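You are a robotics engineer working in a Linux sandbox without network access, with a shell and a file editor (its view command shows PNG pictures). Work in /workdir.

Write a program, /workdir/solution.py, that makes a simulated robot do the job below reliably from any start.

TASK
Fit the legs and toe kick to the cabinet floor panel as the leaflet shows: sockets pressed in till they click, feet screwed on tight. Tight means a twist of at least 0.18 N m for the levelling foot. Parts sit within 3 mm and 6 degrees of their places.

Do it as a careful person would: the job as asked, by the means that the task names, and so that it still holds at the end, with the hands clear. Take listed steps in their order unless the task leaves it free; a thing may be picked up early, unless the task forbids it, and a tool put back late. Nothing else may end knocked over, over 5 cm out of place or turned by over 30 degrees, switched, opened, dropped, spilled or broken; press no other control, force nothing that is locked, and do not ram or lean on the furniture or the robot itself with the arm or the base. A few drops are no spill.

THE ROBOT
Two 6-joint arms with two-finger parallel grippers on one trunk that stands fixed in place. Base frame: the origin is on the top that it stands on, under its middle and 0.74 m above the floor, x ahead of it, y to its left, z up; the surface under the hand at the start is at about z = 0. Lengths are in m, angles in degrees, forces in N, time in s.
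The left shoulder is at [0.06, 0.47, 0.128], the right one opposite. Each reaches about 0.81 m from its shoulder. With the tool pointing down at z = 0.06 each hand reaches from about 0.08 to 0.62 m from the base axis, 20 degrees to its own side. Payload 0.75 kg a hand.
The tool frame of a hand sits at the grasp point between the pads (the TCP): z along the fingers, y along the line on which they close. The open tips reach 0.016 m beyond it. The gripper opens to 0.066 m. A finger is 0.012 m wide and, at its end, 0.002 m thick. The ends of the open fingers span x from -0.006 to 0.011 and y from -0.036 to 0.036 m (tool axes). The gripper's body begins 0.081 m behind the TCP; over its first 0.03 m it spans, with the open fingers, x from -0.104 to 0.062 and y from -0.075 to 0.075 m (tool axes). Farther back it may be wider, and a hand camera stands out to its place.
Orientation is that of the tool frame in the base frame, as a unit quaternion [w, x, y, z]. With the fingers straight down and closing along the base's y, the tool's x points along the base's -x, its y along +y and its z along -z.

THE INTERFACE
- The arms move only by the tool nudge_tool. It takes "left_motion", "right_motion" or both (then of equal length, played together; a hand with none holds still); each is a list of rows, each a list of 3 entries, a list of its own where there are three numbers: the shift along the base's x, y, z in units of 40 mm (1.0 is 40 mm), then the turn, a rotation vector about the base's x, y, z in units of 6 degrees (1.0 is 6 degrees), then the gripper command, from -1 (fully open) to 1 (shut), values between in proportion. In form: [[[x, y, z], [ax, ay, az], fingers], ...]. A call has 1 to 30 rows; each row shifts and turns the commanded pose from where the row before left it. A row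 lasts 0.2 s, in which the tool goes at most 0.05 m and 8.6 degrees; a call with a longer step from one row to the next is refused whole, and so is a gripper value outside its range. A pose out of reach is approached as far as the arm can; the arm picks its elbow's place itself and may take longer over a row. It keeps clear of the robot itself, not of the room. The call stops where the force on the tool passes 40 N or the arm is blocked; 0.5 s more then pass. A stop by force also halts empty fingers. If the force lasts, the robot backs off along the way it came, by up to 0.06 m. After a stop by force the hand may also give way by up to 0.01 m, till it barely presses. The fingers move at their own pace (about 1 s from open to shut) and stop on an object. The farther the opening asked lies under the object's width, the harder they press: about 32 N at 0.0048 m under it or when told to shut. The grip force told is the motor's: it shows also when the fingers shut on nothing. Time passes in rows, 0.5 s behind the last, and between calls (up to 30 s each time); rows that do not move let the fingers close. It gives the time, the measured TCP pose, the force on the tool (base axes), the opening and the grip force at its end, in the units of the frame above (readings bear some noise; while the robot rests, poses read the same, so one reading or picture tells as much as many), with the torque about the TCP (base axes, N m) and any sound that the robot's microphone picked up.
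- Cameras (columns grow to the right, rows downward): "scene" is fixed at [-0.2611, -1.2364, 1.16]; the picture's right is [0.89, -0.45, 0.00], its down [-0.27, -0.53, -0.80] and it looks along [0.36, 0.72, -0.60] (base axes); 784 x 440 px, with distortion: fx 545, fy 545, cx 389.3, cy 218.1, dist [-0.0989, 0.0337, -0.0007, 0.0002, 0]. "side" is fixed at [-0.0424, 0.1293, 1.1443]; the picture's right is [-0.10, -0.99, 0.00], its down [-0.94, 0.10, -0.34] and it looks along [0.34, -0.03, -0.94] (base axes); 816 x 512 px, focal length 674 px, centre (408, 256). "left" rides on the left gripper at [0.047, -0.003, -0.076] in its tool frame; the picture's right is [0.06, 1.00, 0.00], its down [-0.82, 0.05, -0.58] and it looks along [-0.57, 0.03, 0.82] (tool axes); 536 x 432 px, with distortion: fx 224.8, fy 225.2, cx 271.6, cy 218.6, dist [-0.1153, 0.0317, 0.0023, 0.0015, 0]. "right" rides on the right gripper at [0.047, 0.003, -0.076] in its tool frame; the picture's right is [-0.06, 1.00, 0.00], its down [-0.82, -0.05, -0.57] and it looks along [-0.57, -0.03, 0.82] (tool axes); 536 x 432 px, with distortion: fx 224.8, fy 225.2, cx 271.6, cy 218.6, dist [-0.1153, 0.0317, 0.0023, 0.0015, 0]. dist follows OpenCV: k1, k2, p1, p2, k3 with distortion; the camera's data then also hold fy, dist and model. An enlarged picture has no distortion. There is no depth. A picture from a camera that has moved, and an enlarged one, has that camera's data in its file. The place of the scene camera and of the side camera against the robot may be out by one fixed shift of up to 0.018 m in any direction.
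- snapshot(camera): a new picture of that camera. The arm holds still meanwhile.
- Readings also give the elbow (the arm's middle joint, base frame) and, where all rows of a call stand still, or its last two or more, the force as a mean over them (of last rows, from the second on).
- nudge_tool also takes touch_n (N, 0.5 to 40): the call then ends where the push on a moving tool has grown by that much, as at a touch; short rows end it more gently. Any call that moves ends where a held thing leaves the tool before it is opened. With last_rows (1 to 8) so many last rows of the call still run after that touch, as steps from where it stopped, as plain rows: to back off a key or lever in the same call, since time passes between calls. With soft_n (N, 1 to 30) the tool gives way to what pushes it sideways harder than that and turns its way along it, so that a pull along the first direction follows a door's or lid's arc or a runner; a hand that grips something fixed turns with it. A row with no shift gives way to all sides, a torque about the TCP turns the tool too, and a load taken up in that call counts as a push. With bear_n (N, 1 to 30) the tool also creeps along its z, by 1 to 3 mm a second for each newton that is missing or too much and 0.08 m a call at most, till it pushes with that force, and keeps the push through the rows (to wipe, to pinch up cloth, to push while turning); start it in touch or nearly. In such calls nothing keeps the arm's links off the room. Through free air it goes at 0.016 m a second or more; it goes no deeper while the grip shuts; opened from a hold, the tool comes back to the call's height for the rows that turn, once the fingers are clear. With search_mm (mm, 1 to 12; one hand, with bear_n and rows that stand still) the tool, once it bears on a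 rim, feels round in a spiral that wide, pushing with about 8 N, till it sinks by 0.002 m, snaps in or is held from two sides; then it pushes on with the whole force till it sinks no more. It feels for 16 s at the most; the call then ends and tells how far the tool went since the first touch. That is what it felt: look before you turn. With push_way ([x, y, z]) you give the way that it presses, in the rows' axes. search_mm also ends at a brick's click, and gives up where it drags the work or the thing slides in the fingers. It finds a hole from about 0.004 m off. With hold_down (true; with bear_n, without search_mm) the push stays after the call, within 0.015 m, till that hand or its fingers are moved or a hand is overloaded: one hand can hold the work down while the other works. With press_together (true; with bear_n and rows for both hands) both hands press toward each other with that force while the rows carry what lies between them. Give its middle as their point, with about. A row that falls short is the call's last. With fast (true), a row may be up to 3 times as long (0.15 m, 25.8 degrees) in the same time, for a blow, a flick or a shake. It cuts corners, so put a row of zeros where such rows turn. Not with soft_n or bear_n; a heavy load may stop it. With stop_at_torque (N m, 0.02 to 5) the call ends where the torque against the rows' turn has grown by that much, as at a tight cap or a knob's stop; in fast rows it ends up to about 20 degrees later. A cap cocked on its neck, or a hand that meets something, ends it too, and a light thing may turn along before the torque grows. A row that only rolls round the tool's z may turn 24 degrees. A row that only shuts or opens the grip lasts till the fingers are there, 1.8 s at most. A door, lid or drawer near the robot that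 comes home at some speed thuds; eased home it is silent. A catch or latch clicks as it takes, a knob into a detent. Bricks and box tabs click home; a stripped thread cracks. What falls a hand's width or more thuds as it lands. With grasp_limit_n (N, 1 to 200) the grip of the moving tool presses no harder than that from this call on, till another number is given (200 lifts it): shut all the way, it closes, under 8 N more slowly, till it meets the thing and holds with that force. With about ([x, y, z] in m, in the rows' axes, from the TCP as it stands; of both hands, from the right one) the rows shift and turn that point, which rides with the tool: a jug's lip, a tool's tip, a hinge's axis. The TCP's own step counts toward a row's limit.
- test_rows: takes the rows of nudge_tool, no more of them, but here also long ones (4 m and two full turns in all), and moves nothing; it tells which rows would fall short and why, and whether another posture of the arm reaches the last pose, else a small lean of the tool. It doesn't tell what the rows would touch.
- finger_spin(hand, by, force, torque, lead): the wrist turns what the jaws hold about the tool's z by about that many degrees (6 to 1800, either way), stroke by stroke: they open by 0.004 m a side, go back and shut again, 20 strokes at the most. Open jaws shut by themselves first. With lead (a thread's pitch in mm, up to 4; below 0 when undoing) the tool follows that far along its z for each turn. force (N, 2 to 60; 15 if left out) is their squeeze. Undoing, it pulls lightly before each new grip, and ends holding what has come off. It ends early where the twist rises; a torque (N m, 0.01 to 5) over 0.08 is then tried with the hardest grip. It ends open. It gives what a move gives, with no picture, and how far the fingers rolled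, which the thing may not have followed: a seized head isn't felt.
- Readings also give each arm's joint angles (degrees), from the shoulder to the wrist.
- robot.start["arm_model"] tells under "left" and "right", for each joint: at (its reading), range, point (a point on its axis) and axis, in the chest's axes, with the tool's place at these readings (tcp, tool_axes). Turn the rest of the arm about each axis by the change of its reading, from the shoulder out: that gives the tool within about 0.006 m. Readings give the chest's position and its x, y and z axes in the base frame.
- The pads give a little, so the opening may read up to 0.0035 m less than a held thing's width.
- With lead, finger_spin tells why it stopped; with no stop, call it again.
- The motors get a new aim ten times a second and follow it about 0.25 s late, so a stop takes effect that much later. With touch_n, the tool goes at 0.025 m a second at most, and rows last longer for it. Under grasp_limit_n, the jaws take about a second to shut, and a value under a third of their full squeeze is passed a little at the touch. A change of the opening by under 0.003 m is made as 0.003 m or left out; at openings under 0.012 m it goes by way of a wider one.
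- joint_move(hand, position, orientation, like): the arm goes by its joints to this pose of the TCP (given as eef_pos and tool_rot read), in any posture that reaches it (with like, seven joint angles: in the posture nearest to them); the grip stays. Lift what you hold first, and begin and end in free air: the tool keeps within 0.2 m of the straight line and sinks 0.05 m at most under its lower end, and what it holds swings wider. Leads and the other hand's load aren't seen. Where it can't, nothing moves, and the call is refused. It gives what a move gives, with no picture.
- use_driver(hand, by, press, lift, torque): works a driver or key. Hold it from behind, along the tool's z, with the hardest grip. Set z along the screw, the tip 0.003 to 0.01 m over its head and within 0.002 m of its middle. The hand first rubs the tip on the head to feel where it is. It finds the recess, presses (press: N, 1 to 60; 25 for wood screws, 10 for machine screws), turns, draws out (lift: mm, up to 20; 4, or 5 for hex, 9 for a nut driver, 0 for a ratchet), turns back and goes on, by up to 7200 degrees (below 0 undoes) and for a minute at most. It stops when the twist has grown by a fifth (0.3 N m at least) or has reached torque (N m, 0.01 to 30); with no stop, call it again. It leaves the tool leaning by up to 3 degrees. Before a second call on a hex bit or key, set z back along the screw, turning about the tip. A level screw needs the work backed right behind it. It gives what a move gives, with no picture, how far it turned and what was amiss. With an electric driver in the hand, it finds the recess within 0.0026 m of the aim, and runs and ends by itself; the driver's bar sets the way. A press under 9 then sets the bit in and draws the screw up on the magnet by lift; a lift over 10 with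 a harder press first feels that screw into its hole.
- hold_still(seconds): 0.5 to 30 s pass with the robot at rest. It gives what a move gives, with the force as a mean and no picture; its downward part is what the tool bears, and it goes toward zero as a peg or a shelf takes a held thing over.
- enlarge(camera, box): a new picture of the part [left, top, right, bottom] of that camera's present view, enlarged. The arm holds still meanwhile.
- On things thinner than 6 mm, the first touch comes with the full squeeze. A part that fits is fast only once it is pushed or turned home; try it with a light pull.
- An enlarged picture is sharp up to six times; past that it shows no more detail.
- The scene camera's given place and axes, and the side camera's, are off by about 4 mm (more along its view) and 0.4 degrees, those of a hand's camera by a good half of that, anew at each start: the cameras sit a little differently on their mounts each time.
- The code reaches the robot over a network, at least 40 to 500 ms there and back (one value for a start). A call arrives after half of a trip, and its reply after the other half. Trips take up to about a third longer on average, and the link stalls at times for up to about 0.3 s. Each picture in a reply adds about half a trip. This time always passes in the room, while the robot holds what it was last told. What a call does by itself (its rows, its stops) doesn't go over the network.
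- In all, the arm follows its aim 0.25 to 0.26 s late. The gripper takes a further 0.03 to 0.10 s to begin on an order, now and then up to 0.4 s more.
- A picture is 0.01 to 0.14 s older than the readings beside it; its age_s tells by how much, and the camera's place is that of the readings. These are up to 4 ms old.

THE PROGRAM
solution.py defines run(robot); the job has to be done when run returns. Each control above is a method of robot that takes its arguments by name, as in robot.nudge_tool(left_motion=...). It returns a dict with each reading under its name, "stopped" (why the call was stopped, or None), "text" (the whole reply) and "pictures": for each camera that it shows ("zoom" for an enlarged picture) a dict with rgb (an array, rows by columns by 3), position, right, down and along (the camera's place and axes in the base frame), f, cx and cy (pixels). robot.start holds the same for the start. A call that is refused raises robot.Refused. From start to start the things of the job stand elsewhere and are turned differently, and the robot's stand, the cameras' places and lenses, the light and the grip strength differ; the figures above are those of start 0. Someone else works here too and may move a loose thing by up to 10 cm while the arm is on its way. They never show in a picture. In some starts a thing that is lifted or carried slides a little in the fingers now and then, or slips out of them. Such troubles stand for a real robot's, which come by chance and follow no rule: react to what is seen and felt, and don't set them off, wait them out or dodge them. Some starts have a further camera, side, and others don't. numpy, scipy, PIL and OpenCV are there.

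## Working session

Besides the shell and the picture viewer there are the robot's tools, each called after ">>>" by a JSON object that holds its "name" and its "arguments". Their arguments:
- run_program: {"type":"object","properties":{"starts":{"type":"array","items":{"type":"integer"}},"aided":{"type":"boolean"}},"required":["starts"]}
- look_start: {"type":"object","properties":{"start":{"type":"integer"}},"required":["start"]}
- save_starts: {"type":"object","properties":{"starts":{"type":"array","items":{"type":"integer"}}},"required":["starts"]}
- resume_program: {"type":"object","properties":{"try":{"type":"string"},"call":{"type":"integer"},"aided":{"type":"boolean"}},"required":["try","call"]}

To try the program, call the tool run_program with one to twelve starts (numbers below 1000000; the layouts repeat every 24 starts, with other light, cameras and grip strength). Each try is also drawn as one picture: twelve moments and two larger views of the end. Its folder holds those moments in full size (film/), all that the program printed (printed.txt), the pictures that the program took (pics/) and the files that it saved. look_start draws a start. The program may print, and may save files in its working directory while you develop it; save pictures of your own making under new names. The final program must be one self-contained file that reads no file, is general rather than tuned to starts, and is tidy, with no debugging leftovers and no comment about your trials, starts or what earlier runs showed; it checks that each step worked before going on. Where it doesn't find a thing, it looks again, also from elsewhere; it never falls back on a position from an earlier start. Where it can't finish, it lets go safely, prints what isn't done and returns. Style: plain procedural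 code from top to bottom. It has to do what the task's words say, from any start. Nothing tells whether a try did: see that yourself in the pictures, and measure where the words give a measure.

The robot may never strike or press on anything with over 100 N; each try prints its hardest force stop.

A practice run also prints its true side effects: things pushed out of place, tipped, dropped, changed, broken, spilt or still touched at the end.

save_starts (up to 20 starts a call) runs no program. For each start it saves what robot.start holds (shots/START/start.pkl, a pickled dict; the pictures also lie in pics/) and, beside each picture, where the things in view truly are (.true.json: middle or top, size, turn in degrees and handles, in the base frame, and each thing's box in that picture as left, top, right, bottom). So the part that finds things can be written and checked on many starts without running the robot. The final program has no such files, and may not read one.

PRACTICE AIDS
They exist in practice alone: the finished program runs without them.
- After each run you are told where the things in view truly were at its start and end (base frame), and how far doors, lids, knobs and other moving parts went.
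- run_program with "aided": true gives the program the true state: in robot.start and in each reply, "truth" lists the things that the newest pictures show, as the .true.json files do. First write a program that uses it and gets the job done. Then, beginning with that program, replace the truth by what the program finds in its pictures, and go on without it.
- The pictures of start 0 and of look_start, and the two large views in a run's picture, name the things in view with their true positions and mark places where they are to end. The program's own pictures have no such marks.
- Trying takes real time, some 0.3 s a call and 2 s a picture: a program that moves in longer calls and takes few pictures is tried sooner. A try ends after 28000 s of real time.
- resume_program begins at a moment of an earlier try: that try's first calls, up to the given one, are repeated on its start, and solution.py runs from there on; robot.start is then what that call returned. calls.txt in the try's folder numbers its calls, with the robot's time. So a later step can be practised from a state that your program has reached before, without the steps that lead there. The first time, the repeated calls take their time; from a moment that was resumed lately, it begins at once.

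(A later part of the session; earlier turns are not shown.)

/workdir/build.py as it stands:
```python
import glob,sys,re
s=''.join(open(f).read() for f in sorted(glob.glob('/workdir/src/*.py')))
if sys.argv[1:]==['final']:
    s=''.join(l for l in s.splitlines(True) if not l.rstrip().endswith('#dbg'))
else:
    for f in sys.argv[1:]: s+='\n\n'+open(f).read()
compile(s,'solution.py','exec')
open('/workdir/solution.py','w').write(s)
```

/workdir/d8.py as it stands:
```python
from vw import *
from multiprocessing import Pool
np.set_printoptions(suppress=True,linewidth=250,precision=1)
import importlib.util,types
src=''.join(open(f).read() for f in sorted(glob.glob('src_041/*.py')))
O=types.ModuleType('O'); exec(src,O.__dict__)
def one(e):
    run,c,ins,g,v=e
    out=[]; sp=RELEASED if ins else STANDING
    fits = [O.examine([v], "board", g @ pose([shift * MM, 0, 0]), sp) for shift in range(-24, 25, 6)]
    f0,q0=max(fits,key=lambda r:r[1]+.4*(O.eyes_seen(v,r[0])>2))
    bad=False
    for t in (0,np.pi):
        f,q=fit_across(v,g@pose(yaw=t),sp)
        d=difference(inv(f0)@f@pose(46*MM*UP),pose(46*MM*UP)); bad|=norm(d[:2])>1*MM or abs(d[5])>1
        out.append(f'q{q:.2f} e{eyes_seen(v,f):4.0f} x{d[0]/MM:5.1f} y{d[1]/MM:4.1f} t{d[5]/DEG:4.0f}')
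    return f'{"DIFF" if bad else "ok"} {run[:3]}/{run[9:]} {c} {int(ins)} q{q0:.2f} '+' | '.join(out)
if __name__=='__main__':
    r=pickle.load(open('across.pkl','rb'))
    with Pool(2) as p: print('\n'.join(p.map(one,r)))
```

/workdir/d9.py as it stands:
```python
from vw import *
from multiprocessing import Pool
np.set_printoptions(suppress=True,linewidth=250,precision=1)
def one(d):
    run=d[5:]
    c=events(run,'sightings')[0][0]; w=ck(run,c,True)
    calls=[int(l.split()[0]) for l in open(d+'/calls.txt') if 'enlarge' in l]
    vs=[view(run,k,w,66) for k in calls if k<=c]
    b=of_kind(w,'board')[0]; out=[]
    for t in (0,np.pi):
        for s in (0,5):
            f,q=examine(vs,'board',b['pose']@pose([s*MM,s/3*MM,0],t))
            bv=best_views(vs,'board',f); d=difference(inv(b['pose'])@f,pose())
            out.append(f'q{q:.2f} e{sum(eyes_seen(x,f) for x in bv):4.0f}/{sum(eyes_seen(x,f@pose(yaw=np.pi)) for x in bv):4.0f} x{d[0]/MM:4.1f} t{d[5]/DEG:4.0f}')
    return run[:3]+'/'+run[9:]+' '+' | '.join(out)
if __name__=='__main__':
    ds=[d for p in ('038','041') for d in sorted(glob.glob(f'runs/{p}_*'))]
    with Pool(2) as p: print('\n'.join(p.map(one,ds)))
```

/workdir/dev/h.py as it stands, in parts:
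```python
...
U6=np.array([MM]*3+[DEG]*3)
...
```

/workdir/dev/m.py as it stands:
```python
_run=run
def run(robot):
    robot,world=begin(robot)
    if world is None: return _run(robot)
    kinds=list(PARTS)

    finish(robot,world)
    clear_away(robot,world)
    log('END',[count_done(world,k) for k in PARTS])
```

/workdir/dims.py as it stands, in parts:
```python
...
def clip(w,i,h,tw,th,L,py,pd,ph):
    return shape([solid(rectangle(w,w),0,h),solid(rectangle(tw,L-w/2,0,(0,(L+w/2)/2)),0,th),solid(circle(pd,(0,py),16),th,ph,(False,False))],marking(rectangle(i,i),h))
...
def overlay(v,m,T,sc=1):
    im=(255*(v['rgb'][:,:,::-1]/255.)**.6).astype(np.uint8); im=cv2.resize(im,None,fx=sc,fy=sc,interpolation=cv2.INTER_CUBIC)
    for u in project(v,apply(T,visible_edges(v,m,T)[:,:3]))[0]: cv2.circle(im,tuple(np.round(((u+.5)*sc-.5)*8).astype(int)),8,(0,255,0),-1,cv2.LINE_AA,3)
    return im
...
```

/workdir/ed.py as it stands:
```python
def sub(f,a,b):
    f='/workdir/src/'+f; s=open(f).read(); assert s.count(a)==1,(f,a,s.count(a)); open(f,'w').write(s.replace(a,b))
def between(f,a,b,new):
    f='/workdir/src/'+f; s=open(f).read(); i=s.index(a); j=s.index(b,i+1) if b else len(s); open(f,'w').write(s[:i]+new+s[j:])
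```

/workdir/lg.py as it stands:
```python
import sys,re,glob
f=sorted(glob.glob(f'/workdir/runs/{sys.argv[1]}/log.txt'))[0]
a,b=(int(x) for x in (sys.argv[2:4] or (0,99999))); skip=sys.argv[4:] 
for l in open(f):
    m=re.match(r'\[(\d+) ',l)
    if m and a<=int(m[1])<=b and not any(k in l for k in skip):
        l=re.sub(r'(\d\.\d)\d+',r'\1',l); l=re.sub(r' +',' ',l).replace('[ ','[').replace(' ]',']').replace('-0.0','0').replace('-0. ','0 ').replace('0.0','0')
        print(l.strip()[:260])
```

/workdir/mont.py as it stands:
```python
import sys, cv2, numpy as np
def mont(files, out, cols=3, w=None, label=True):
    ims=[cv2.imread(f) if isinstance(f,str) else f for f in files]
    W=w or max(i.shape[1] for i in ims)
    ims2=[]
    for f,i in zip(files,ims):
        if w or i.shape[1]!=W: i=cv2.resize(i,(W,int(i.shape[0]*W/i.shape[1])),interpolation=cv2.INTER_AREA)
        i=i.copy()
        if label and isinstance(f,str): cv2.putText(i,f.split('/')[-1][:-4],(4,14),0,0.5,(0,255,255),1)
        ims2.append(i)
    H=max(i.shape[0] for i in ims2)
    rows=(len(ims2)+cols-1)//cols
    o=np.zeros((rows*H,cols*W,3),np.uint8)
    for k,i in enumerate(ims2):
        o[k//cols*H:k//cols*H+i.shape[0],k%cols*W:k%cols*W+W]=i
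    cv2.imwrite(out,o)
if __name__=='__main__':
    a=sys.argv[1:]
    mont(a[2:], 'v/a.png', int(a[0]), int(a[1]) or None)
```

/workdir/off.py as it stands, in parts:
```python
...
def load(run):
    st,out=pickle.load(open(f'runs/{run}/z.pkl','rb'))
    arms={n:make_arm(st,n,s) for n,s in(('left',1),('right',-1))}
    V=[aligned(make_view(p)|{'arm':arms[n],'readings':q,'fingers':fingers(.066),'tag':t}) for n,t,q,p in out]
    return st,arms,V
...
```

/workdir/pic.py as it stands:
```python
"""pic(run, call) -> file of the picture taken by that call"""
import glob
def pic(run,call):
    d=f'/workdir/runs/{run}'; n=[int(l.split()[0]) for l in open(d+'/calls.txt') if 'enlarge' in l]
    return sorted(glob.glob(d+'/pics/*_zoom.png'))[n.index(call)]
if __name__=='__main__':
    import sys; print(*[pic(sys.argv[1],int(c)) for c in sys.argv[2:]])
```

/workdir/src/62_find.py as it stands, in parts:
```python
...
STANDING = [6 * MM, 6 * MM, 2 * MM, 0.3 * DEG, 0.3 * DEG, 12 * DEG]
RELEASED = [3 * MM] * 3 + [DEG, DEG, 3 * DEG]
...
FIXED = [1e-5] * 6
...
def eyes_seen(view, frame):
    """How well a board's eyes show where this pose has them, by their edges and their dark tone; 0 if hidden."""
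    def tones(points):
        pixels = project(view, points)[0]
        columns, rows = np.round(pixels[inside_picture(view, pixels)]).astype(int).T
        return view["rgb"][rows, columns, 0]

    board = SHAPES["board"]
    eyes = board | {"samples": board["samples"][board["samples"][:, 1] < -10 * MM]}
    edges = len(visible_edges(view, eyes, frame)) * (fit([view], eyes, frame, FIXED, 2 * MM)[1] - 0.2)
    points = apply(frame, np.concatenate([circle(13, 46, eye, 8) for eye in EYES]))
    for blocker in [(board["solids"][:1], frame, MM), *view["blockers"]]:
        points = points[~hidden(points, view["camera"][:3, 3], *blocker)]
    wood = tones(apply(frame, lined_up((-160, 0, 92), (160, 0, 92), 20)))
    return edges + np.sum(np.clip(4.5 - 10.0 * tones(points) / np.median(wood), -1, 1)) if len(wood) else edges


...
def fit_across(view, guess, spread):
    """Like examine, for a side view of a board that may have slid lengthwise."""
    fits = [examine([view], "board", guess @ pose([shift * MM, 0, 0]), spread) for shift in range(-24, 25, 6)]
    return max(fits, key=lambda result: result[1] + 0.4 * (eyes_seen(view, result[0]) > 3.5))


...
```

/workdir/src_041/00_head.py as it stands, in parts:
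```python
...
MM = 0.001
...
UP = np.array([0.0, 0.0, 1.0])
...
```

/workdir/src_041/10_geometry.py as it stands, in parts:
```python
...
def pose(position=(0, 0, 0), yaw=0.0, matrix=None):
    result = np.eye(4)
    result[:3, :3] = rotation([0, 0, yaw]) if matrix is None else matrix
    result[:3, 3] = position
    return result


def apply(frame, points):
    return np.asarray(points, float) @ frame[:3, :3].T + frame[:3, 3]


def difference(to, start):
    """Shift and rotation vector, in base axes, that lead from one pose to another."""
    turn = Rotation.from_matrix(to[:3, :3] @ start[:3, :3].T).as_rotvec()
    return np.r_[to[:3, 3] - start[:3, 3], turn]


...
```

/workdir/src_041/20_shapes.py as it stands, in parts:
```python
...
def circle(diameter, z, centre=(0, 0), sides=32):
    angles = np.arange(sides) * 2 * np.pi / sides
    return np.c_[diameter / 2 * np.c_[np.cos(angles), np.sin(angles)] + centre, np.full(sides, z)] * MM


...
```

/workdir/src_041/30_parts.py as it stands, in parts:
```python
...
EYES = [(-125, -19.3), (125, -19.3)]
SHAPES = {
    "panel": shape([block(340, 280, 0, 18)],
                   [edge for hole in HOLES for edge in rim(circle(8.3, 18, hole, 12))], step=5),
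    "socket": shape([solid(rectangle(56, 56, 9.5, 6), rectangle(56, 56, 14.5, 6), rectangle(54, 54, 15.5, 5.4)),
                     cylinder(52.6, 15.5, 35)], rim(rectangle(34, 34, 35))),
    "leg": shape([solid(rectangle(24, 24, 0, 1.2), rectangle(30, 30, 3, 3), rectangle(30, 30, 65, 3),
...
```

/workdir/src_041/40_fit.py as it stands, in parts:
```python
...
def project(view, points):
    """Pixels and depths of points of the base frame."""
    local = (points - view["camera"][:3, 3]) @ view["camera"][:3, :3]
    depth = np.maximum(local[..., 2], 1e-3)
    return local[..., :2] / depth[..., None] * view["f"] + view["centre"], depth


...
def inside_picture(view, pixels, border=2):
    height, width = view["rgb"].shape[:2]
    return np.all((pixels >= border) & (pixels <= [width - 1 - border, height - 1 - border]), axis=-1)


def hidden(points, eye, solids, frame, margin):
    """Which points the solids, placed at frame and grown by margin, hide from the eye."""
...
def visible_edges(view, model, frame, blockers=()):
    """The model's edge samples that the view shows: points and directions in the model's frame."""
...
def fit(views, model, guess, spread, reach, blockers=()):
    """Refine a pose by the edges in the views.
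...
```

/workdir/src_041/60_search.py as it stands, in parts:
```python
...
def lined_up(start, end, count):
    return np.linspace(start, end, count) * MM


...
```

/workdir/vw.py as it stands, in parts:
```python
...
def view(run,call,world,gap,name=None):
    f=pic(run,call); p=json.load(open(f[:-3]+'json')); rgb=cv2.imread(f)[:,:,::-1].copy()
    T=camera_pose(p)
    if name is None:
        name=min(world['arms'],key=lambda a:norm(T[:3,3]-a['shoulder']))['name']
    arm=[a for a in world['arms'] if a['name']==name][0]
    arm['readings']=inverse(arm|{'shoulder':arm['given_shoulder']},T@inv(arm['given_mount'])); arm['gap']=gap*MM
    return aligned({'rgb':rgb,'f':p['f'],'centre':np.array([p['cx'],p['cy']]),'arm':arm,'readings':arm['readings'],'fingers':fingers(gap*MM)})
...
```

```bash
cd /workdir && cat > d11.py <<'EOF'
from vw import *
from multiprocessing import Pool
B=SHAPES['board']; sm=B['samples']
masks={'plate':sm[:,1]<-8.2*MM,'ring':sm[:,1]<-10*MM,'cross':(sm[:,1]<-8.2*MM)&(np.abs(sm[:,3])<.8)}
def feats(v,f):
    o={}
    for k,m in masks.items():
        E=B|{'samples':sm[m]}; o[k]=(len(visible_edges(v,E,f)),fit([v],E,f,FIXED,1.5*MM)[1])
    points = apply(f, np.concatenate([circle(13, 46, eye, 8) for eye in EYES]))
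    for blocker in [(B["solids"][:1], f, MM), *v["blockers"]]:
        points = points[~hidden(points, v["camera"][:3, 3], *blocker)]
    def tones(points):
        pixels = project(v, points)[0]
        columns, rows = np.round(pixels[inside_picture(v, pixels)]).astype(int).T
        return v["rgb"][rows, columns, 0]
    o['tone']=np.sum(np.clip(4.5-10.*tones(points)/np.median(tones(apply(f, lined_up((-160, 0, 92), (160, 0, 92), 20)))),-1,1))
    return o
def one(e):
    run,c,ins,g,v=e; sp=RELEASED if ins else STANDING; out=[]
    if run.endswith('142') and c in (499,503,505):
        g=g@pose([{499:24,503:16,505:25}[c]*MM*-1,0,0]) if 0 else g
    for s in range(-24,25,6):
        a=fit([v],B,g@pose([s*MM,0,0]),sp,7*MM); b=fit([v],B,a[0]@pose(yaw=np.pi),sp,7*MM)
        out.append([(f,q/.62,feats(v,f)) for f,q in (a,b)])
    return run,c,g,out
if __name__=='__main__':
    r=pickle.load(open('across.pkl','rb'))
    with Pool(2) as p: pickle.dump(p.map(one,r),open('feat.pkl','wb'))
EOF
OMP_NUM_THREADS=1 python d11.py; cat > d12.py <<'EOF'
from vw import *
R=pickle.load(open('feat.pkl','rb'))
def pick(out,ev,sc):
    c=[max(p,key=lambda x:ev(x[2])) for p in out]
    s=[x[1]+sc(ev(x[2])) for x in c]; return c,s
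def E(k,b=.18,t=1): return lambda o:o[k][0]*(o[k][1]-b)+t*o['tone']
ref={}
for run,c,g,out in R:
    cs,s=pick(out,E('plate',t=0),lambda e:e/60); ref[run,c]=cs[int(np.argmax(s))][0]
    if not run.endswith('142'):
        cs,s=pick(out,lambda o:o['tone'],lambda e:.4*(e>2)); f=cs[int(np.argmax(s))][0]
        d=difference(inv(ref[run,c])@f@pose(46*MM*UP),pose(46*MM*UP))
        if norm(d[:2])>1*MM or abs(d[5])>1: print('refs differ',run,c,d/MM); ref[run,c]=f
for name,ev in (('plate',E('plate')),('plate0',E('plate',t=0)),('cross',E('cross')),('cross0',E('cross',t=0)),('ring',E('ring'))):
  for sn,sc in (('/60',lambda e:e/60),('/40',lambda e:e/40),('sat10',lambda e:min(e,10)/25),('sat20',lambda e:min(e,20)/40),('step',lambda e:.4*(e>5))):
    ms=[]
    for run,c,g,out in R:
        cs,s=pick(out,ev,sc); good=[];bad=[]
        for x,y in zip(cs,s):
            d=difference(inv(ref[run,c])@x[0]@pose(46*MM*UP),pose(46*MM*UP))
            (bad if norm(d[:2])>2*MM or abs(d[5])>1 else good).append(y)
        ms.append((round(max(good+[-9])-max(bad+[-9]),2),run[9:],c))
    print(name,sn,' '.join(f'{m:.2f}({r}/{c})' for m,r,c in sorted(ms)[:6]))
EOF
python d12.py
```

```text
refs differ 041_start123 759 [-6.01  1.59 -3.41 -7.26 -9.67 -4.16]
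refs differ 041_start124 408 [ 6.11 -1.03 -1.71 -0.45  1.59 -3.71]
plate /60 -0.22(123/759) -0.06(124/408) 0.00(125/700) 0.02(107/650) 0.02(133/740) 0.03(116/772)
plate /40 -0.38(123/759) -0.10(124/408) -0.03(125/700) -0.02(133/740) 0.00(116/772) 0.01(107/650)
plate sat10 -0.16(124/408) -0.02(142/505) 0.02(142/499) 0.04(142/501) 0.04(142/503) 0.05(117/420)
plate sat20 -0.10(124/408) -0.03(123/759) 0.05(117/466) 0.05(129/715) 0.06(107/650) 0.06(122/809)
plate step -0.06(117/420) -0.02(142/505) 0.01(124/408) 0.02(142/499) 0.02(142/503) 0.04(142/501)
plate0 /60 -0.19(123/759) -0.06(124/408) 0.02(125/700) 0.04(107/650) 0.04(133/740) 0.05(117/466)
plate0 /40 -0.33(123/759) -0.10(124/408) -0.01(125/700) 0.00(133/740) 0.03(107/650) 0.05(116/772)
plate0 sat10 -0.16(124/408) 0.00(142/505) 0.04(117/420) 0.04(142/501) 0.05(117/466) 0.05(129/715)
plate0 sat20 -0.11(123/759) -0.10(124/408) 0.05(117/466) 0.05(129/715) 0.06(107/650) 0.06(122/809)
plate0 step -0.06(117/420) -0.02(142/505) 0.01(124/408) 0.02(142/499) 0.02(142/503) 0.04(142/501)
cross /60 -0.24(123/759) 0.01(107/650) 0.01(123/466) 0.01(124/408) 0.02(125/700) 0.03(113/701)
cross /40 -0.41(123/759) -0.04(123/466) -0.01(107/650) -0.01(125/700) -0.01(133/740) 0.01(113/701)
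cross sat10 -0.20(123/759) -0.02(142/505) 0.01(124/408) 0.02(142/503) 0.03(142/499) 0.04(142/501)
cross sat20 -0.34(123/759) -0.01(107/650) 0.01(124/408) 0.05(117/466) 0.05(129/715) 0.06(122/809)
cross step -0.31(123/759) -0.02(142/505) 0.01(124/408) 0.02(142/499) 0.02(142/503) 0.04(142/501)
cross0 /60 -10.47(123/759) -0.01(106/886) 0.01(123/466) 0.01(124/408) 0.03(107/650) 0.03(125/700)
cross0 /40 -10.62(123/759) -0.05(123/466) 0.01(124/408) 0.01(125/700) 0.02(107/650) 0.02(133/740)
cross0 sat10 -10.57(123/759) -0.02(142/505) 0.01(124/408) 0.02(142/503) 0.04(142/501) 0.05(117/466)
cross0 sat20 -10.62(123/759) -0.05(123/466) 0.01(124/408) 0.01(125/700) 0.02(107/650) 0.04(113/701)
cross0 step -10.57(123/759) -0.02(142/505) 0.01(124/408) 0.02(142/499) 0.02(142/503) 0.04(142/501)
ring /60 -0.18(123/759) -0.16(116/772) -0.10(113/701) -0.10(114/680) -0.10(125/700) -0.07(129/715)
ring /40 -0.31(123/759) -0.30(116/772) -0.19(114/680) -0.18(113/701) -0.18(125/700) -0.12(129/715)
ring sat10 -0.16(124/408) -0.11(123/759) 0.02(142/499) 0.04(142/501) 0.05(117/466) 0.05(129/715)
ring sat20 -0.28(123/759) -0.10(113/701) -0.10(124/408) -0.07(116/772) -0.04(107/650) -0.03(114/680)
ring step -0.31(123/759) -0.02(142/505) 0.01(124/408) 0.02(142/499) 0.04(142/501) 0.05(117/466)
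```

```bash
cd /workdir && python lg.py 041_start124 405 436 'in far' settle | cut -c1-200; cat > d10.py <<'EOF'
from vw import *
from mont import mont
np.set_printoptions(suppress=True,linewidth=250,precision=1)
r=pickle.load(open('across.pkl','rb'))
R=pickle.load(open('feat.pkl','rb'))
ims=[]
for key in (('041_start124',408),('041_start142',505)):
    run,c,ins,g,v=[e for e in r if e[:2]==key][0]; out=[e for e in R if e[:2]==key][0][3]
    for s,p in zip(range(-24,25,6),out):
        print(s,*[(round(q,2),(difference(inv(g)@f,pose())/U6)[[0,1,2,5]],o['plate'][0],round(o['plate'][1],2),round(o['tone'],1)) for f,q,o in p])
    for i in ((3,4,5) if c==408 else (0,1,8)): ims.append(overlay(v,[(SHAPES['board'],out[i][c!=408][0],(0,255,0),v['blockers'])],1,1)[20:300])
cv2.imwrite('v/a.png',np.vstack([np.hstack(ims[:3]),np.hstack(ims[3:])]))
EOF
python d10.py | sed 's/np.float64//g; s/array//g'
```

```text
[405 673] panel True 1.0 0.7 [-0.2 -0.2 0.3 0 0 -0.1]
[405 673] seated clip 1 True [0.4 0.8 -0.4 0.1 0 0] None
[405 673] checkpoint loop
[405 673] checkpoint loop
[405 673] plan board 2.5 2.5 left 0 0 [0.3 0.3 0] [0.3 0 0]
[408 685] across 1.1 [0.6 0 0.9 0.1 0 0] [1.0 1.0 1.0 1.1 1.1 1.1 1.1 1.0 1.0]
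[410 690] seen board 0.4 [-0.5 1.0 0.2 0 0 0] 0.4
[412 693] gap 15.6 [-0.3 -0.2 0.3 0 0.4 -0.2]
[414 698] panel True 1.0 0.7 [0.4 0.2 1.1 0.1 0 0.1]
[416 701] load board 0.7 [0.5 0.5 -0.4 -0.5 -0.5 0.1] 0.7
[417 701] panel False 1.2 0.9 [0.2 0.7 -0.5 0 0 0.1]
[419 704] checkpoint over
[423 709] in near [-0.4 0.5 10.5 0.6 0.3 0.1] [-0.6 0.4 0.1] [0 0.4 0.6 -0.1 -0.1 0.1] 3.0
[424 710] in near [0.5 0.3 5.9 0.8 0.3 0.1] [-0.8 1.2 0.2] [0 0.2 0.6 0 0 0] 3.0
[425 712] in held [0.2 0.1 -0.7 0.2 0.2 0.1] [4.8 -9.5 5.6] [0 -0.1 1.2 0 -0.5 -0.1] 6.5
[426 713] in held [0.5 -0.3 -0.4 -0.6 -0.1 0.2] [4.4 -8.4 9.1] [0.1 0.7 1.1 -0.1 -0.1 -0.1] 6.6
[427 714] inserted board True True -0.5 misses 0 force 6
[431 722] across 1.3 [-0.3 -1.0 -0.8 0.2 -0.1 -0.3] [1.0 1.0 1.0 1.2 1.3 1.2 1.0 1.0 1.0]
[432 722] panel True 0.9 0.6 [-0.6 -0.4 -0.1 0 0 0]
[432 722] seated board 0 True [-0.1 -1.2 -0.6 0 0 0] None
[432 722] checkpoint loop
[432 722] checkpoint loop
[432 722] plan foot 0 0 right 0 0 [0.3 -0.4 0.] [0.4 -0.1 0.1]
[435 732] seen foot 0.7 [0.1 -0.2 1.4 0. 0 0.] 0.7
-24 ((1.11), ([-23.4,  -1.3,   0. ,  -0.2]), 10, (0.05), (0.0)) ((0.78), ([-22.3,  -1.5,  -0.3, 179.8]), 162, (0.1), (-5.5))
-18 ((1.07), ([-17.9,  -1.3,   0. ,  -0.2]), 10, (0.0), (0.0)) ((0.76), ([-19.5,  -1.6,  -0.5, 179.8]), 161, (0.07), (-4.0))
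-12 ((1.05), ([-13.2,  -1.5,  -0.3,  -0.2]), 10, (0.01), (0.0)) ((0.75), ([-13.4,  -1.7,  -0.7, 179.8]), 162, (0.04), (-2.9))
-6 ((1.08), ([-3.8, -1.5, -0.1, -0.2]), 10, (0.0), (0.0)) ((0.8), ([  2. ,  -0.5,   1.4, 180. ]), 162, (0.06), (-3.8))
0 ((1.14), ([ 2. , -0.5,  1.4, -0. ]), 10, (0.48), (0.0)) ((0.78), ([  2.1,  -0.4,   1.7, 180. ]), 162, (0.06), (-2.7))
6 ((1.14), ([ 2. , -0.5,  1.4, -0. ]), 10, (0.48), (0.0)) ((0.79), ([  2.1,  -0.4,   1.7, 180. ]), 162, (0.06), (-2.7))
12 ((1.16), ([ 8. , -1.5, -0.3, -0.2]), 10, (0.04), (0.0)) ((0.85), ([  7.9,  -1.6,  -0.4, 179.8]), 160, (0.07), (-4.7))
18 ((1.04), ([17.4, -1.7, -0.5, -0.2]), 10, (0.01), (0.0)) ((0.76), ([ 16.9,  -1.8,  -0.8, 179.8]), 161, (0.05), (-5.1))
24 ((1.03), ([24.5, -1.6, -0.4, -0.2]), 10, (0.03), (0.0)) ((0.74), ([ 25.1,  -1.6,  -0.3, 179.8]), 161, (0.08), (-5.4))
-24 ((1.08), ([-26.4,   1.2,   1.4,   0. ]), 35, (0.01), (-6.0)) ((0.97), ([ -25.1,    1.5,    3.1, -180. ]), 164, (0.29), (2.8))
-18 ((1.11), ([-15.4,   1.2,   1.1,   0. ]), 35, (0.04), (-6.0)) ((0.99), ([ -13.7,    1.4,    2.5, -180. ]), 163, (0.24), (2.0))
-12 ((1.11), ([-14.6,   1.3,   1.6,   0. ]), 35, (0.03), (-6.0)) ((0.99), ([ -13.6,    1.5,    2.7, -180. ]), 163, (0.24), (1.4))
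-6 ((1.05), ([-6.4,  1.2,  1.3,  0. ]), 35, (0.03), (-6.0)) ((0.89), ([  -7.3,    1.5,    2.9, -180. ]), 162, (0.18), (-3.7))
0 ((1.04), ([0.6, 1.2, 1.3, 0. ]), 35, (0.05), (-6.0)) ((0.88), ([  -0.2,    1.4,    2.3, -179.9]), 163, (0.18), (-10.0))
6 ((1.01), ([6.5, 1.2, 1.4, 0. ]), 39, (0.02), (-6.0)) ((0.84), ([   4.3,    1.6,    3.1, -180. ]), 163, (0.15), (-14.0))
12 ((1.01), ([12.1,  1.2,  1.4,  0. ]), 39, (0.02), (-6.0)) ((0.83), ([  14.5,    1.4,    2.6, -180. ]), 163, (0.14), (-16.0))
18 ((1.04), ([19.1,  1.2,  1.2, -0. ]), 39, (0.05), (-6.0)) ((0.8), ([ 18.9,   1.4,   2.5, 180. ]), 165, (0.11), (-16.0))
24 ((1.05), ([23.4,  1.2,  1.2, -0. ]), 39, (0.02), (-6.0)) ((0.8), ([  24. ,    1.4,    2.3, -180. ]), 164, (0.09), (-16.0))
```

View /workdir/v/a.png

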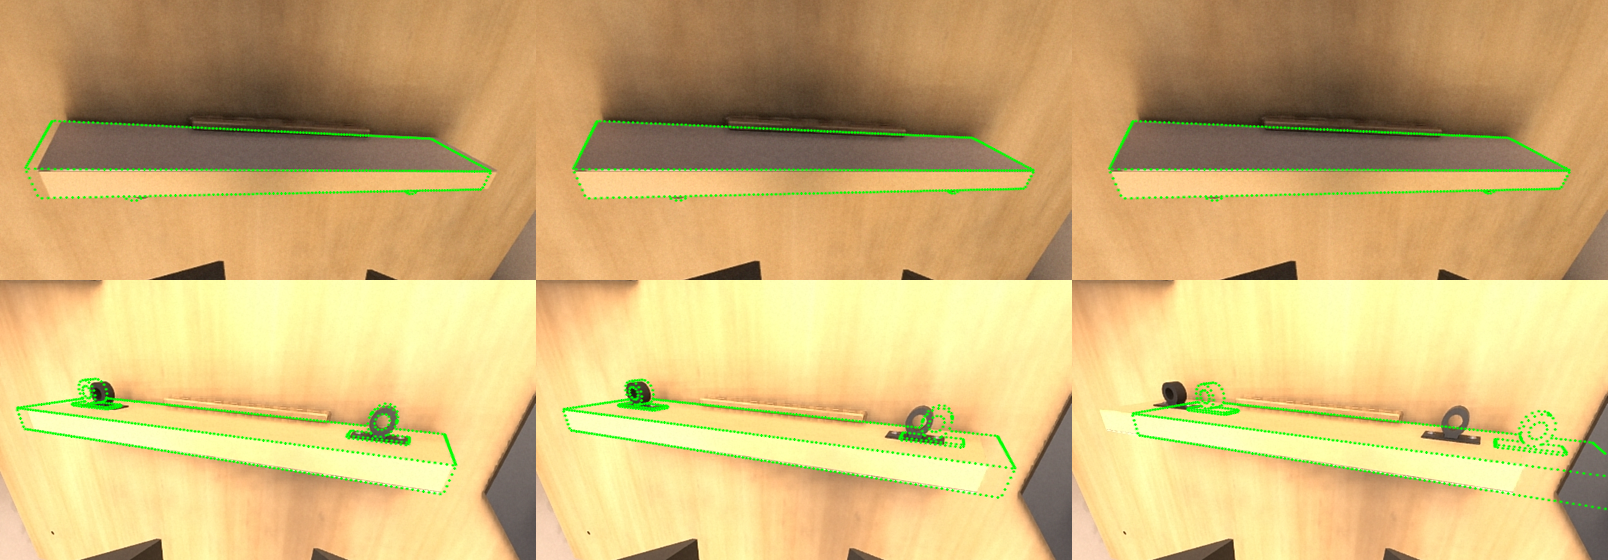

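```bash
cd /workdir && cat > e.py <<'EOF'
from ed import *
sub('62_find.py','0.4 * (eyes_seen(view, result[0]) > 3.5)','min(eyes_seen(view, result[0]), 10) / 25')
sub('62_find.py','''FIXED, 2 * MM)[1] - 0.2)''','''FIXED, 1.5 * MM)[1] - 0.18)''')
sub('62_find.py','''[:, 1] < -10 * MM''','''[:, 1] < -8.2 * MM''')
EOF
python e.py && python build.py dev/h.py dev/m.py && OMP_NUM_THREADS=1 python d8.py > d8.txt; grep DIFF d8.txt; echo;  grep -E ' e +[1-9] ' d8.txt; OMP_NUM_THREADS=1 python d9.py | grep -E 't *-?1[78]|/117|/124'; sed -n 30,75p src/62_find.py
```

```text
DIFF 038/105 832 1 q1.33 q1.33 e  45 x -0.0 y 0.0 t  -0 | q1.31 e  24 x -1.1 y-0.6 t  -0
DIFF 038/106 886 1 q1.05 q1.05 e  20 x -0.0 y-0.0 t   0 | q1.15 e  19 x -1.4 y 0.9 t   0
DIFF 038/115 358 1 q1.25 q1.25 e  62 x  0.0 y-0.0 t  -0 | q1.21 e  39 x  1.0 y-0.4 t   0
DIFF 038/116 772 1 q1.34 q1.34 e  34 x  0.0 y-0.0 t   0 | q1.32 e  20 x  1.0 y-0.1 t   0
DIFF 041/124 408 0 q1.16 q1.14 e   3 x -6.1 y 1.0 t   0 | q1.15 e   3 x -6.1 y 1.0 t   0
DIFF 041/129 715 1 q1.25 q1.25 e  47 x  0.0 y 0.0 t   0 | q1.19 e  43 x  3.4 y-1.9 t  -0
DIFF 041/135 698 1 q1.33 q1.33 e  47 x -0.0 y 0.0 t   0 | q1.26 e  37 x  0.9 y-0.4 t   0
DIFF 041/142 499 0 q1.05 q0.92 e  52 x-42.4 y-0.4 t-180 | q0.92 e  52 x-42.4 y-0.4 t-180
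DIFF 041/142 503 0 q1.14 q1.01 e  14 x-40.3 y 0.0 t-180 | q1.01 e  14 x-40.3 y-0.1 t-180
DIFF 041/142 505 0 q1.08 q0.99 e  11 x 12.7 y 0.3 t-180 | q0.96 e  17 x  1.4 y-0.0 t-180

DIFF 041/124 408 0 q1.16 q1.14 e   3 x -6.1 y 1.0 t   0 | q1.15 e   3 x -6.1 y 1.0 t   0
ok 041/128 371 0 q1.38 q1.38 e   3 x  0.0 y-0.0 t  -0 | q1.38 e   4 x  0.0 y-0.0 t   0
038/117 q1.17 e  47/  84 x 0.2 t-180 | q1.17 e  47/  89 x 0.3 t-180 | q1.29 e  43/  50 x 0.7 t  -0 | q1.29 e  43/  49 x 0.7 t  -0
041/124 q1.14 e 112/  26 x 1.5 t  -0 | q1.17 e 117/  31 x 1.3 t  -0 | q1.25 e 114/  26 x 1.6 t  -0 | q1.24 e 114/  26 x 1.6 t  -0


def eyes_seen(view, frame):
    """How well a board's eyes show where this pose has them, by their edges and their dark tone; 0 if hidden."""
    def tones(points):
        pixels = project(view, points)[0]
        columns, rows = np.round(pixels[inside_picture(view, pixels)]).astype(int).T
        return view["rgb"][rows, columns, 0]

    board = SHAPES["board"]
    eyes = board | {"samples": board["samples"][board["samples"][:, 1] < -8.2 * MM]}
    edges = len(visible_edges(view, eyes, frame)) * (fit([view], eyes, frame, FIXED, 1.5 * MM)[1] - 0.18)
    points = apply(frame, np.concatenate([circle(13, 46, eye, 8) for eye in EYES]))
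    for blocker in [(board["solids"][:1], frame, MM), *view["blockers"]]:
        points = points[~hidden(points, view["camera"][:3, 3], *blocker)]
    wood = tones(apply(frame, lined_up((-160, 0, 92), (160, 0, 92), 20)))
    return edges + np.sum(np.clip(4.5 - 10.0 * tones(points) / np.median(wood), -1, 1)) if len(wood) else edges


def examine(views, kind, guess, spread=STANDING, blockers=()):
    """Fit a standing part near the guess. Gives its pose and its quality: how well it fits, 1 being as usual.

    Which way round a board stands is told by its eyes.
    """
    views = [view | {"blockers": [*view["blockers"], *blockers]} for view in best_views(views, kind, guess)]
    fits = [fit(views, SHAPES[kind], guess @ pose(yaw=turn * DEG), spread, 7 * MM)
            for turn in OTHER_TURNS.get(kind, (0,))]
    frame, share = max(fits, key=lambda result: result[1])
    if kind == "board":
        twin = fit(views, SHAPES[kind], frame @ pose(yaw=np.pi), spread, 7 * MM)
        frame, share = max((frame, share), twin, key=lambda result: sum(eyes_seen(v, result[0]) for v in views))
    return frame, share / USUAL_SHARE[kind]


def fit_across(view, guess, spread):
    """Like examine, for a side view of a board that may have slid lengthwise."""
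    fits = [examine([view], "board", guess @ pose([shift * MM, 0, 0]), spread) for shift in range(-24, 25, 6)]
    return max(fits, key=lambda result: result[1] + min(eyes_seen(view, result[0]), 10) / 25)


def fit_close(view, kind, guess, spread, others, wider):
    """A part's pose in a close view, or None. If the guess fits poorly, the others are tried with a wider spread."""
    fits = [fit([view], SHAPES[kind], guess, spread, spread[0] + MM)]
    if fits[0][1] < GOOD_CLOSE_SHARE[kind]:
        fits += [fit([view], SHAPES[kind], other, wider, wider[0] + MM) for other in others]
    frame, share = max(fits, key=lambda result: result[1] + 0.04 * (result is fits[0]))
```

```bash
cd /workdir && cat > e.py <<'EOF'
from ed import *
between('62_find.py','    board = SHAPES["board"]\n','    edges = len(','''    # The plates that bear the eyes only count from well in front; seen edge on, they are lost in the board's outline.
    board, camera = SHAPES["board"], view["camera"][:3, 3]
    behind = -8.2 * MM if apply(inv(frame), camera)[1] < -50 * MM else -10 * MM
    eyes = board | {"samples": board["samples"][board["samples"][:, 1] < behind]}
''')
sub('62_find.py','''hidden(points, view["camera"][:3, 3], *blocker)''','''hidden(points, camera, *blocker)''')
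sub('62_find.py','''        frame, share = max((frame, share), twin, key=lambda result: sum(eyes_seen(v, result[0]) for v in views))
''','''        if sum(eyes_seen(view, twin[0]) - eyes_seen(view, frame) for view in views) > 0:
            frame, share = twin
''')
EOF
python e.py && python build.py dev/h.py dev/m.py && OMP_NUM_THREADS=1 python d8.py > d8.txt; grep DIFF d8.txt; echo;  grep -E ' e +[1-9] ' d8.txt; OMP_NUM_THREADS=1 python d9.py | grep -E 't *-?1[78]|/117|/124|/113'; cat dev/m.py; echo "041_start142 496" > resume.txt
```

```text
DIFF 038/105 832 1 q1.33 q1.33 e  45 x -0.0 y 0.0 t  -0 | q1.31 e  24 x -1.1 y-0.6 t  -0
DIFF 038/106 886 1 q1.05 q1.05 e  20 x -0.0 y-0.0 t   0 | q1.15 e  19 x -1.4 y 0.9 t   0
DIFF 038/115 358 1 q1.25 q1.25 e  62 x  0.0 y-0.0 t  -0 | q1.21 e  39 x  1.0 y-0.4 t   0
DIFF 038/116 772 1 q1.34 q1.34 e  34 x  0.0 y-0.0 t   0 | q1.32 e  20 x  1.0 y-0.1 t   0
DIFF 041/124 408 0 q1.16 q1.14 e   3 x -6.1 y 1.0 t   0 | q1.15 e   3 x -6.1 y 1.0 t   0
DIFF 041/129 715 1 q1.25 q1.25 e  47 x  0.0 y 0.0 t   0 | q1.19 e  43 x  3.4 y-1.9 t  -0
DIFF 041/135 698 1 q1.33 q1.33 e  47 x -0.0 y 0.0 t   0 | q1.26 e  37 x  0.9 y-0.4 t   0
DIFF 041/142 499 0 q1.05 q0.92 e  52 x-42.4 y-0.4 t-180 | q0.92 e  52 x-42.4 y-0.4 t-180
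DIFF 041/142 503 0 q1.14 q1.01 e  14 x-40.3 y 0.0 t-180 | q1.01 e  14 x-40.3 y-0.1 t-180
DIFF 041/142 505 0 q1.08 q0.99 e  11 x 12.7 y 0.3 t-180 | q0.96 e  17 x  1.4 y-0.0 t-180

DIFF 041/124 408 0 q1.16 q1.14 e   3 x -6.1 y 1.0 t   0 | q1.15 e   3 x -6.1 y 1.0 t   0
ok 041/128 371 0 q1.38 q1.38 e   3 x  0.0 y-0.0 t  -0 | q1.38 e   4 x  0.0 y-0.0 t   0
038/113 q1.36 e  60/ -11 x-0.1 t   0 | q1.32 e  54/ -11 x 1.4 t  -0 | q1.31 e  65/ -10 x-0.5 t  -0 | q1.31 e  65/ -10 x-0.5 t  -0
038/117 q1.35 e  39/ -13 x-0.0 t   0 | q1.37 e  43/ -13 x 0.1 t  -0 | q1.29 e  43/ -11 x 0.7 t  -0 | q1.29 e  43/ -12 x 0.7 t  -0
041/124 q1.14 e 112/ -10 x 1.5 t  -0 | q1.17 e 117/  -6 x 1.3 t  -0 | q1.25 e 114/ -10 x 1.6 t  -0 | q1.24 e 114/ -10 x 1.6 t  -0
_run=run
def run(robot):
    robot,world=begin(robot)
    if world is None: return _run(robot)
    kinds=list(PARTS)

    finish(robot,world)
    clear_away(robot,world)
    log('END',[count_done(world,k) for k in PARTS])
```

>>> {"name": "resume_program", "arguments": {"try": "041_start142", "call": 496}}

```text
start 142: the program ran to its end; ended at 1883 s after 363 calls; force stops 0; side effects: none; picture: runs/042_start142/film.png
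truly, at the start (base frame, m): cabinet floor panel middle [0.323, 0.048, 0.009], turned 88.0 degrees; square leg middle [0.514, -0.147, 0.044], turned 120.0 degrees; square leg middle [0.275, -0.287, 0.044], turned 119.0 degrees; square leg middle [0.389, -0.184, 0.044], turned 144.0 degrees; square leg middle [0.179, -0.376, 0.044], turned -93.0 degrees; toe kick clip middle [0.454, 0.264, 0.015], turned 84.0 degrees; toe kick clip middle [0.342, 0.285, 0.015], turned 147.0 degrees; toe kick board middle [0.38, 0.47, 0.056], turned 0.0 degrees; leg socket middle [0.282, 0.57, 0.018], turned -8.0 degrees; levelling foot middle [0.357, -0.48, 0.018], turned -33.0 degrees; leg socket middle [0.139, 0.301, 0.018], turned 67.0 degrees; levelling foot middle [0.027, -0.133, 0.018], turned -112.0 degrees; leg socket middle [0.255, 0.289, 0.018], turned -84.0 degrees; levelling foot middle [0.426, -0.351, 0.018], turned -87.0 degrees; leg socket middle [0.309, 0.379, 0.018], turned -100.0 degrees; levelling foot middle [0.311, -0.199, 0.018], turned -30.0 degrees
truly, at the end (base frame, m): cabinet floor panel middle [0.324, 0.05, 0.009], turned 88.0 degrees; square leg middle [0.425, 0.172, 0.068], turned -93.0 degrees; square leg middle [0.308, -0.075, 0.068], turned 177.0 degrees; square leg middle [0.418, -0.078, 0.068], turned 176.0 degrees; square leg middle [0.316, 0.175, 0.068], turned -3.0 degrees; toe kick clip middle [0.296, -0.074, 0.059], turned 88.0 degrees; toe kick clip middle [0.303, 0.175, 0.059], turned 88.0 degrees; toe kick board middle [0.265, 0.051, 0.064], turned 88.0 degrees; leg socket middle [0.418, -0.078, 0.027], turned 178.0 degrees; levelling foot middle [0.308, -0.075, 0.108], turned 10.0 degrees; leg socket middle [0.425, 0.172, 0.027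], turned 88.0 degrees; levelling foot middle [0.426, 0.172, 0.108], turned -21.0 degrees; leg socket middle [0.315, 0.175, 0.027], turned -92.0 degrees; levelling foot middle [0.316, 0.175, 0.108], turned 46.0 degrees; leg socket middle [0.308, -0.075, 0.027], turned -92.0 degrees; levelling foot middle [0.418, -0.078, 0.108], turned -35.0 degrees
```

```bash
cd /workdir && python build.py final && python lint.py; awk 'length>120' solution.py | wc -l; wc -l solution.py; grep -nE 'dbg|log\(|checkpoint|truth|open\(|pickle' solution.py; cp solution.py final_043.py
```

```text
unused top ['run']
['log(']
0
1721 solution.py
677:    tone = np.log(cv2.GaussianBlur(view["rgb"].astype(np.float32), (0, 0), 0.7) + 6)
```

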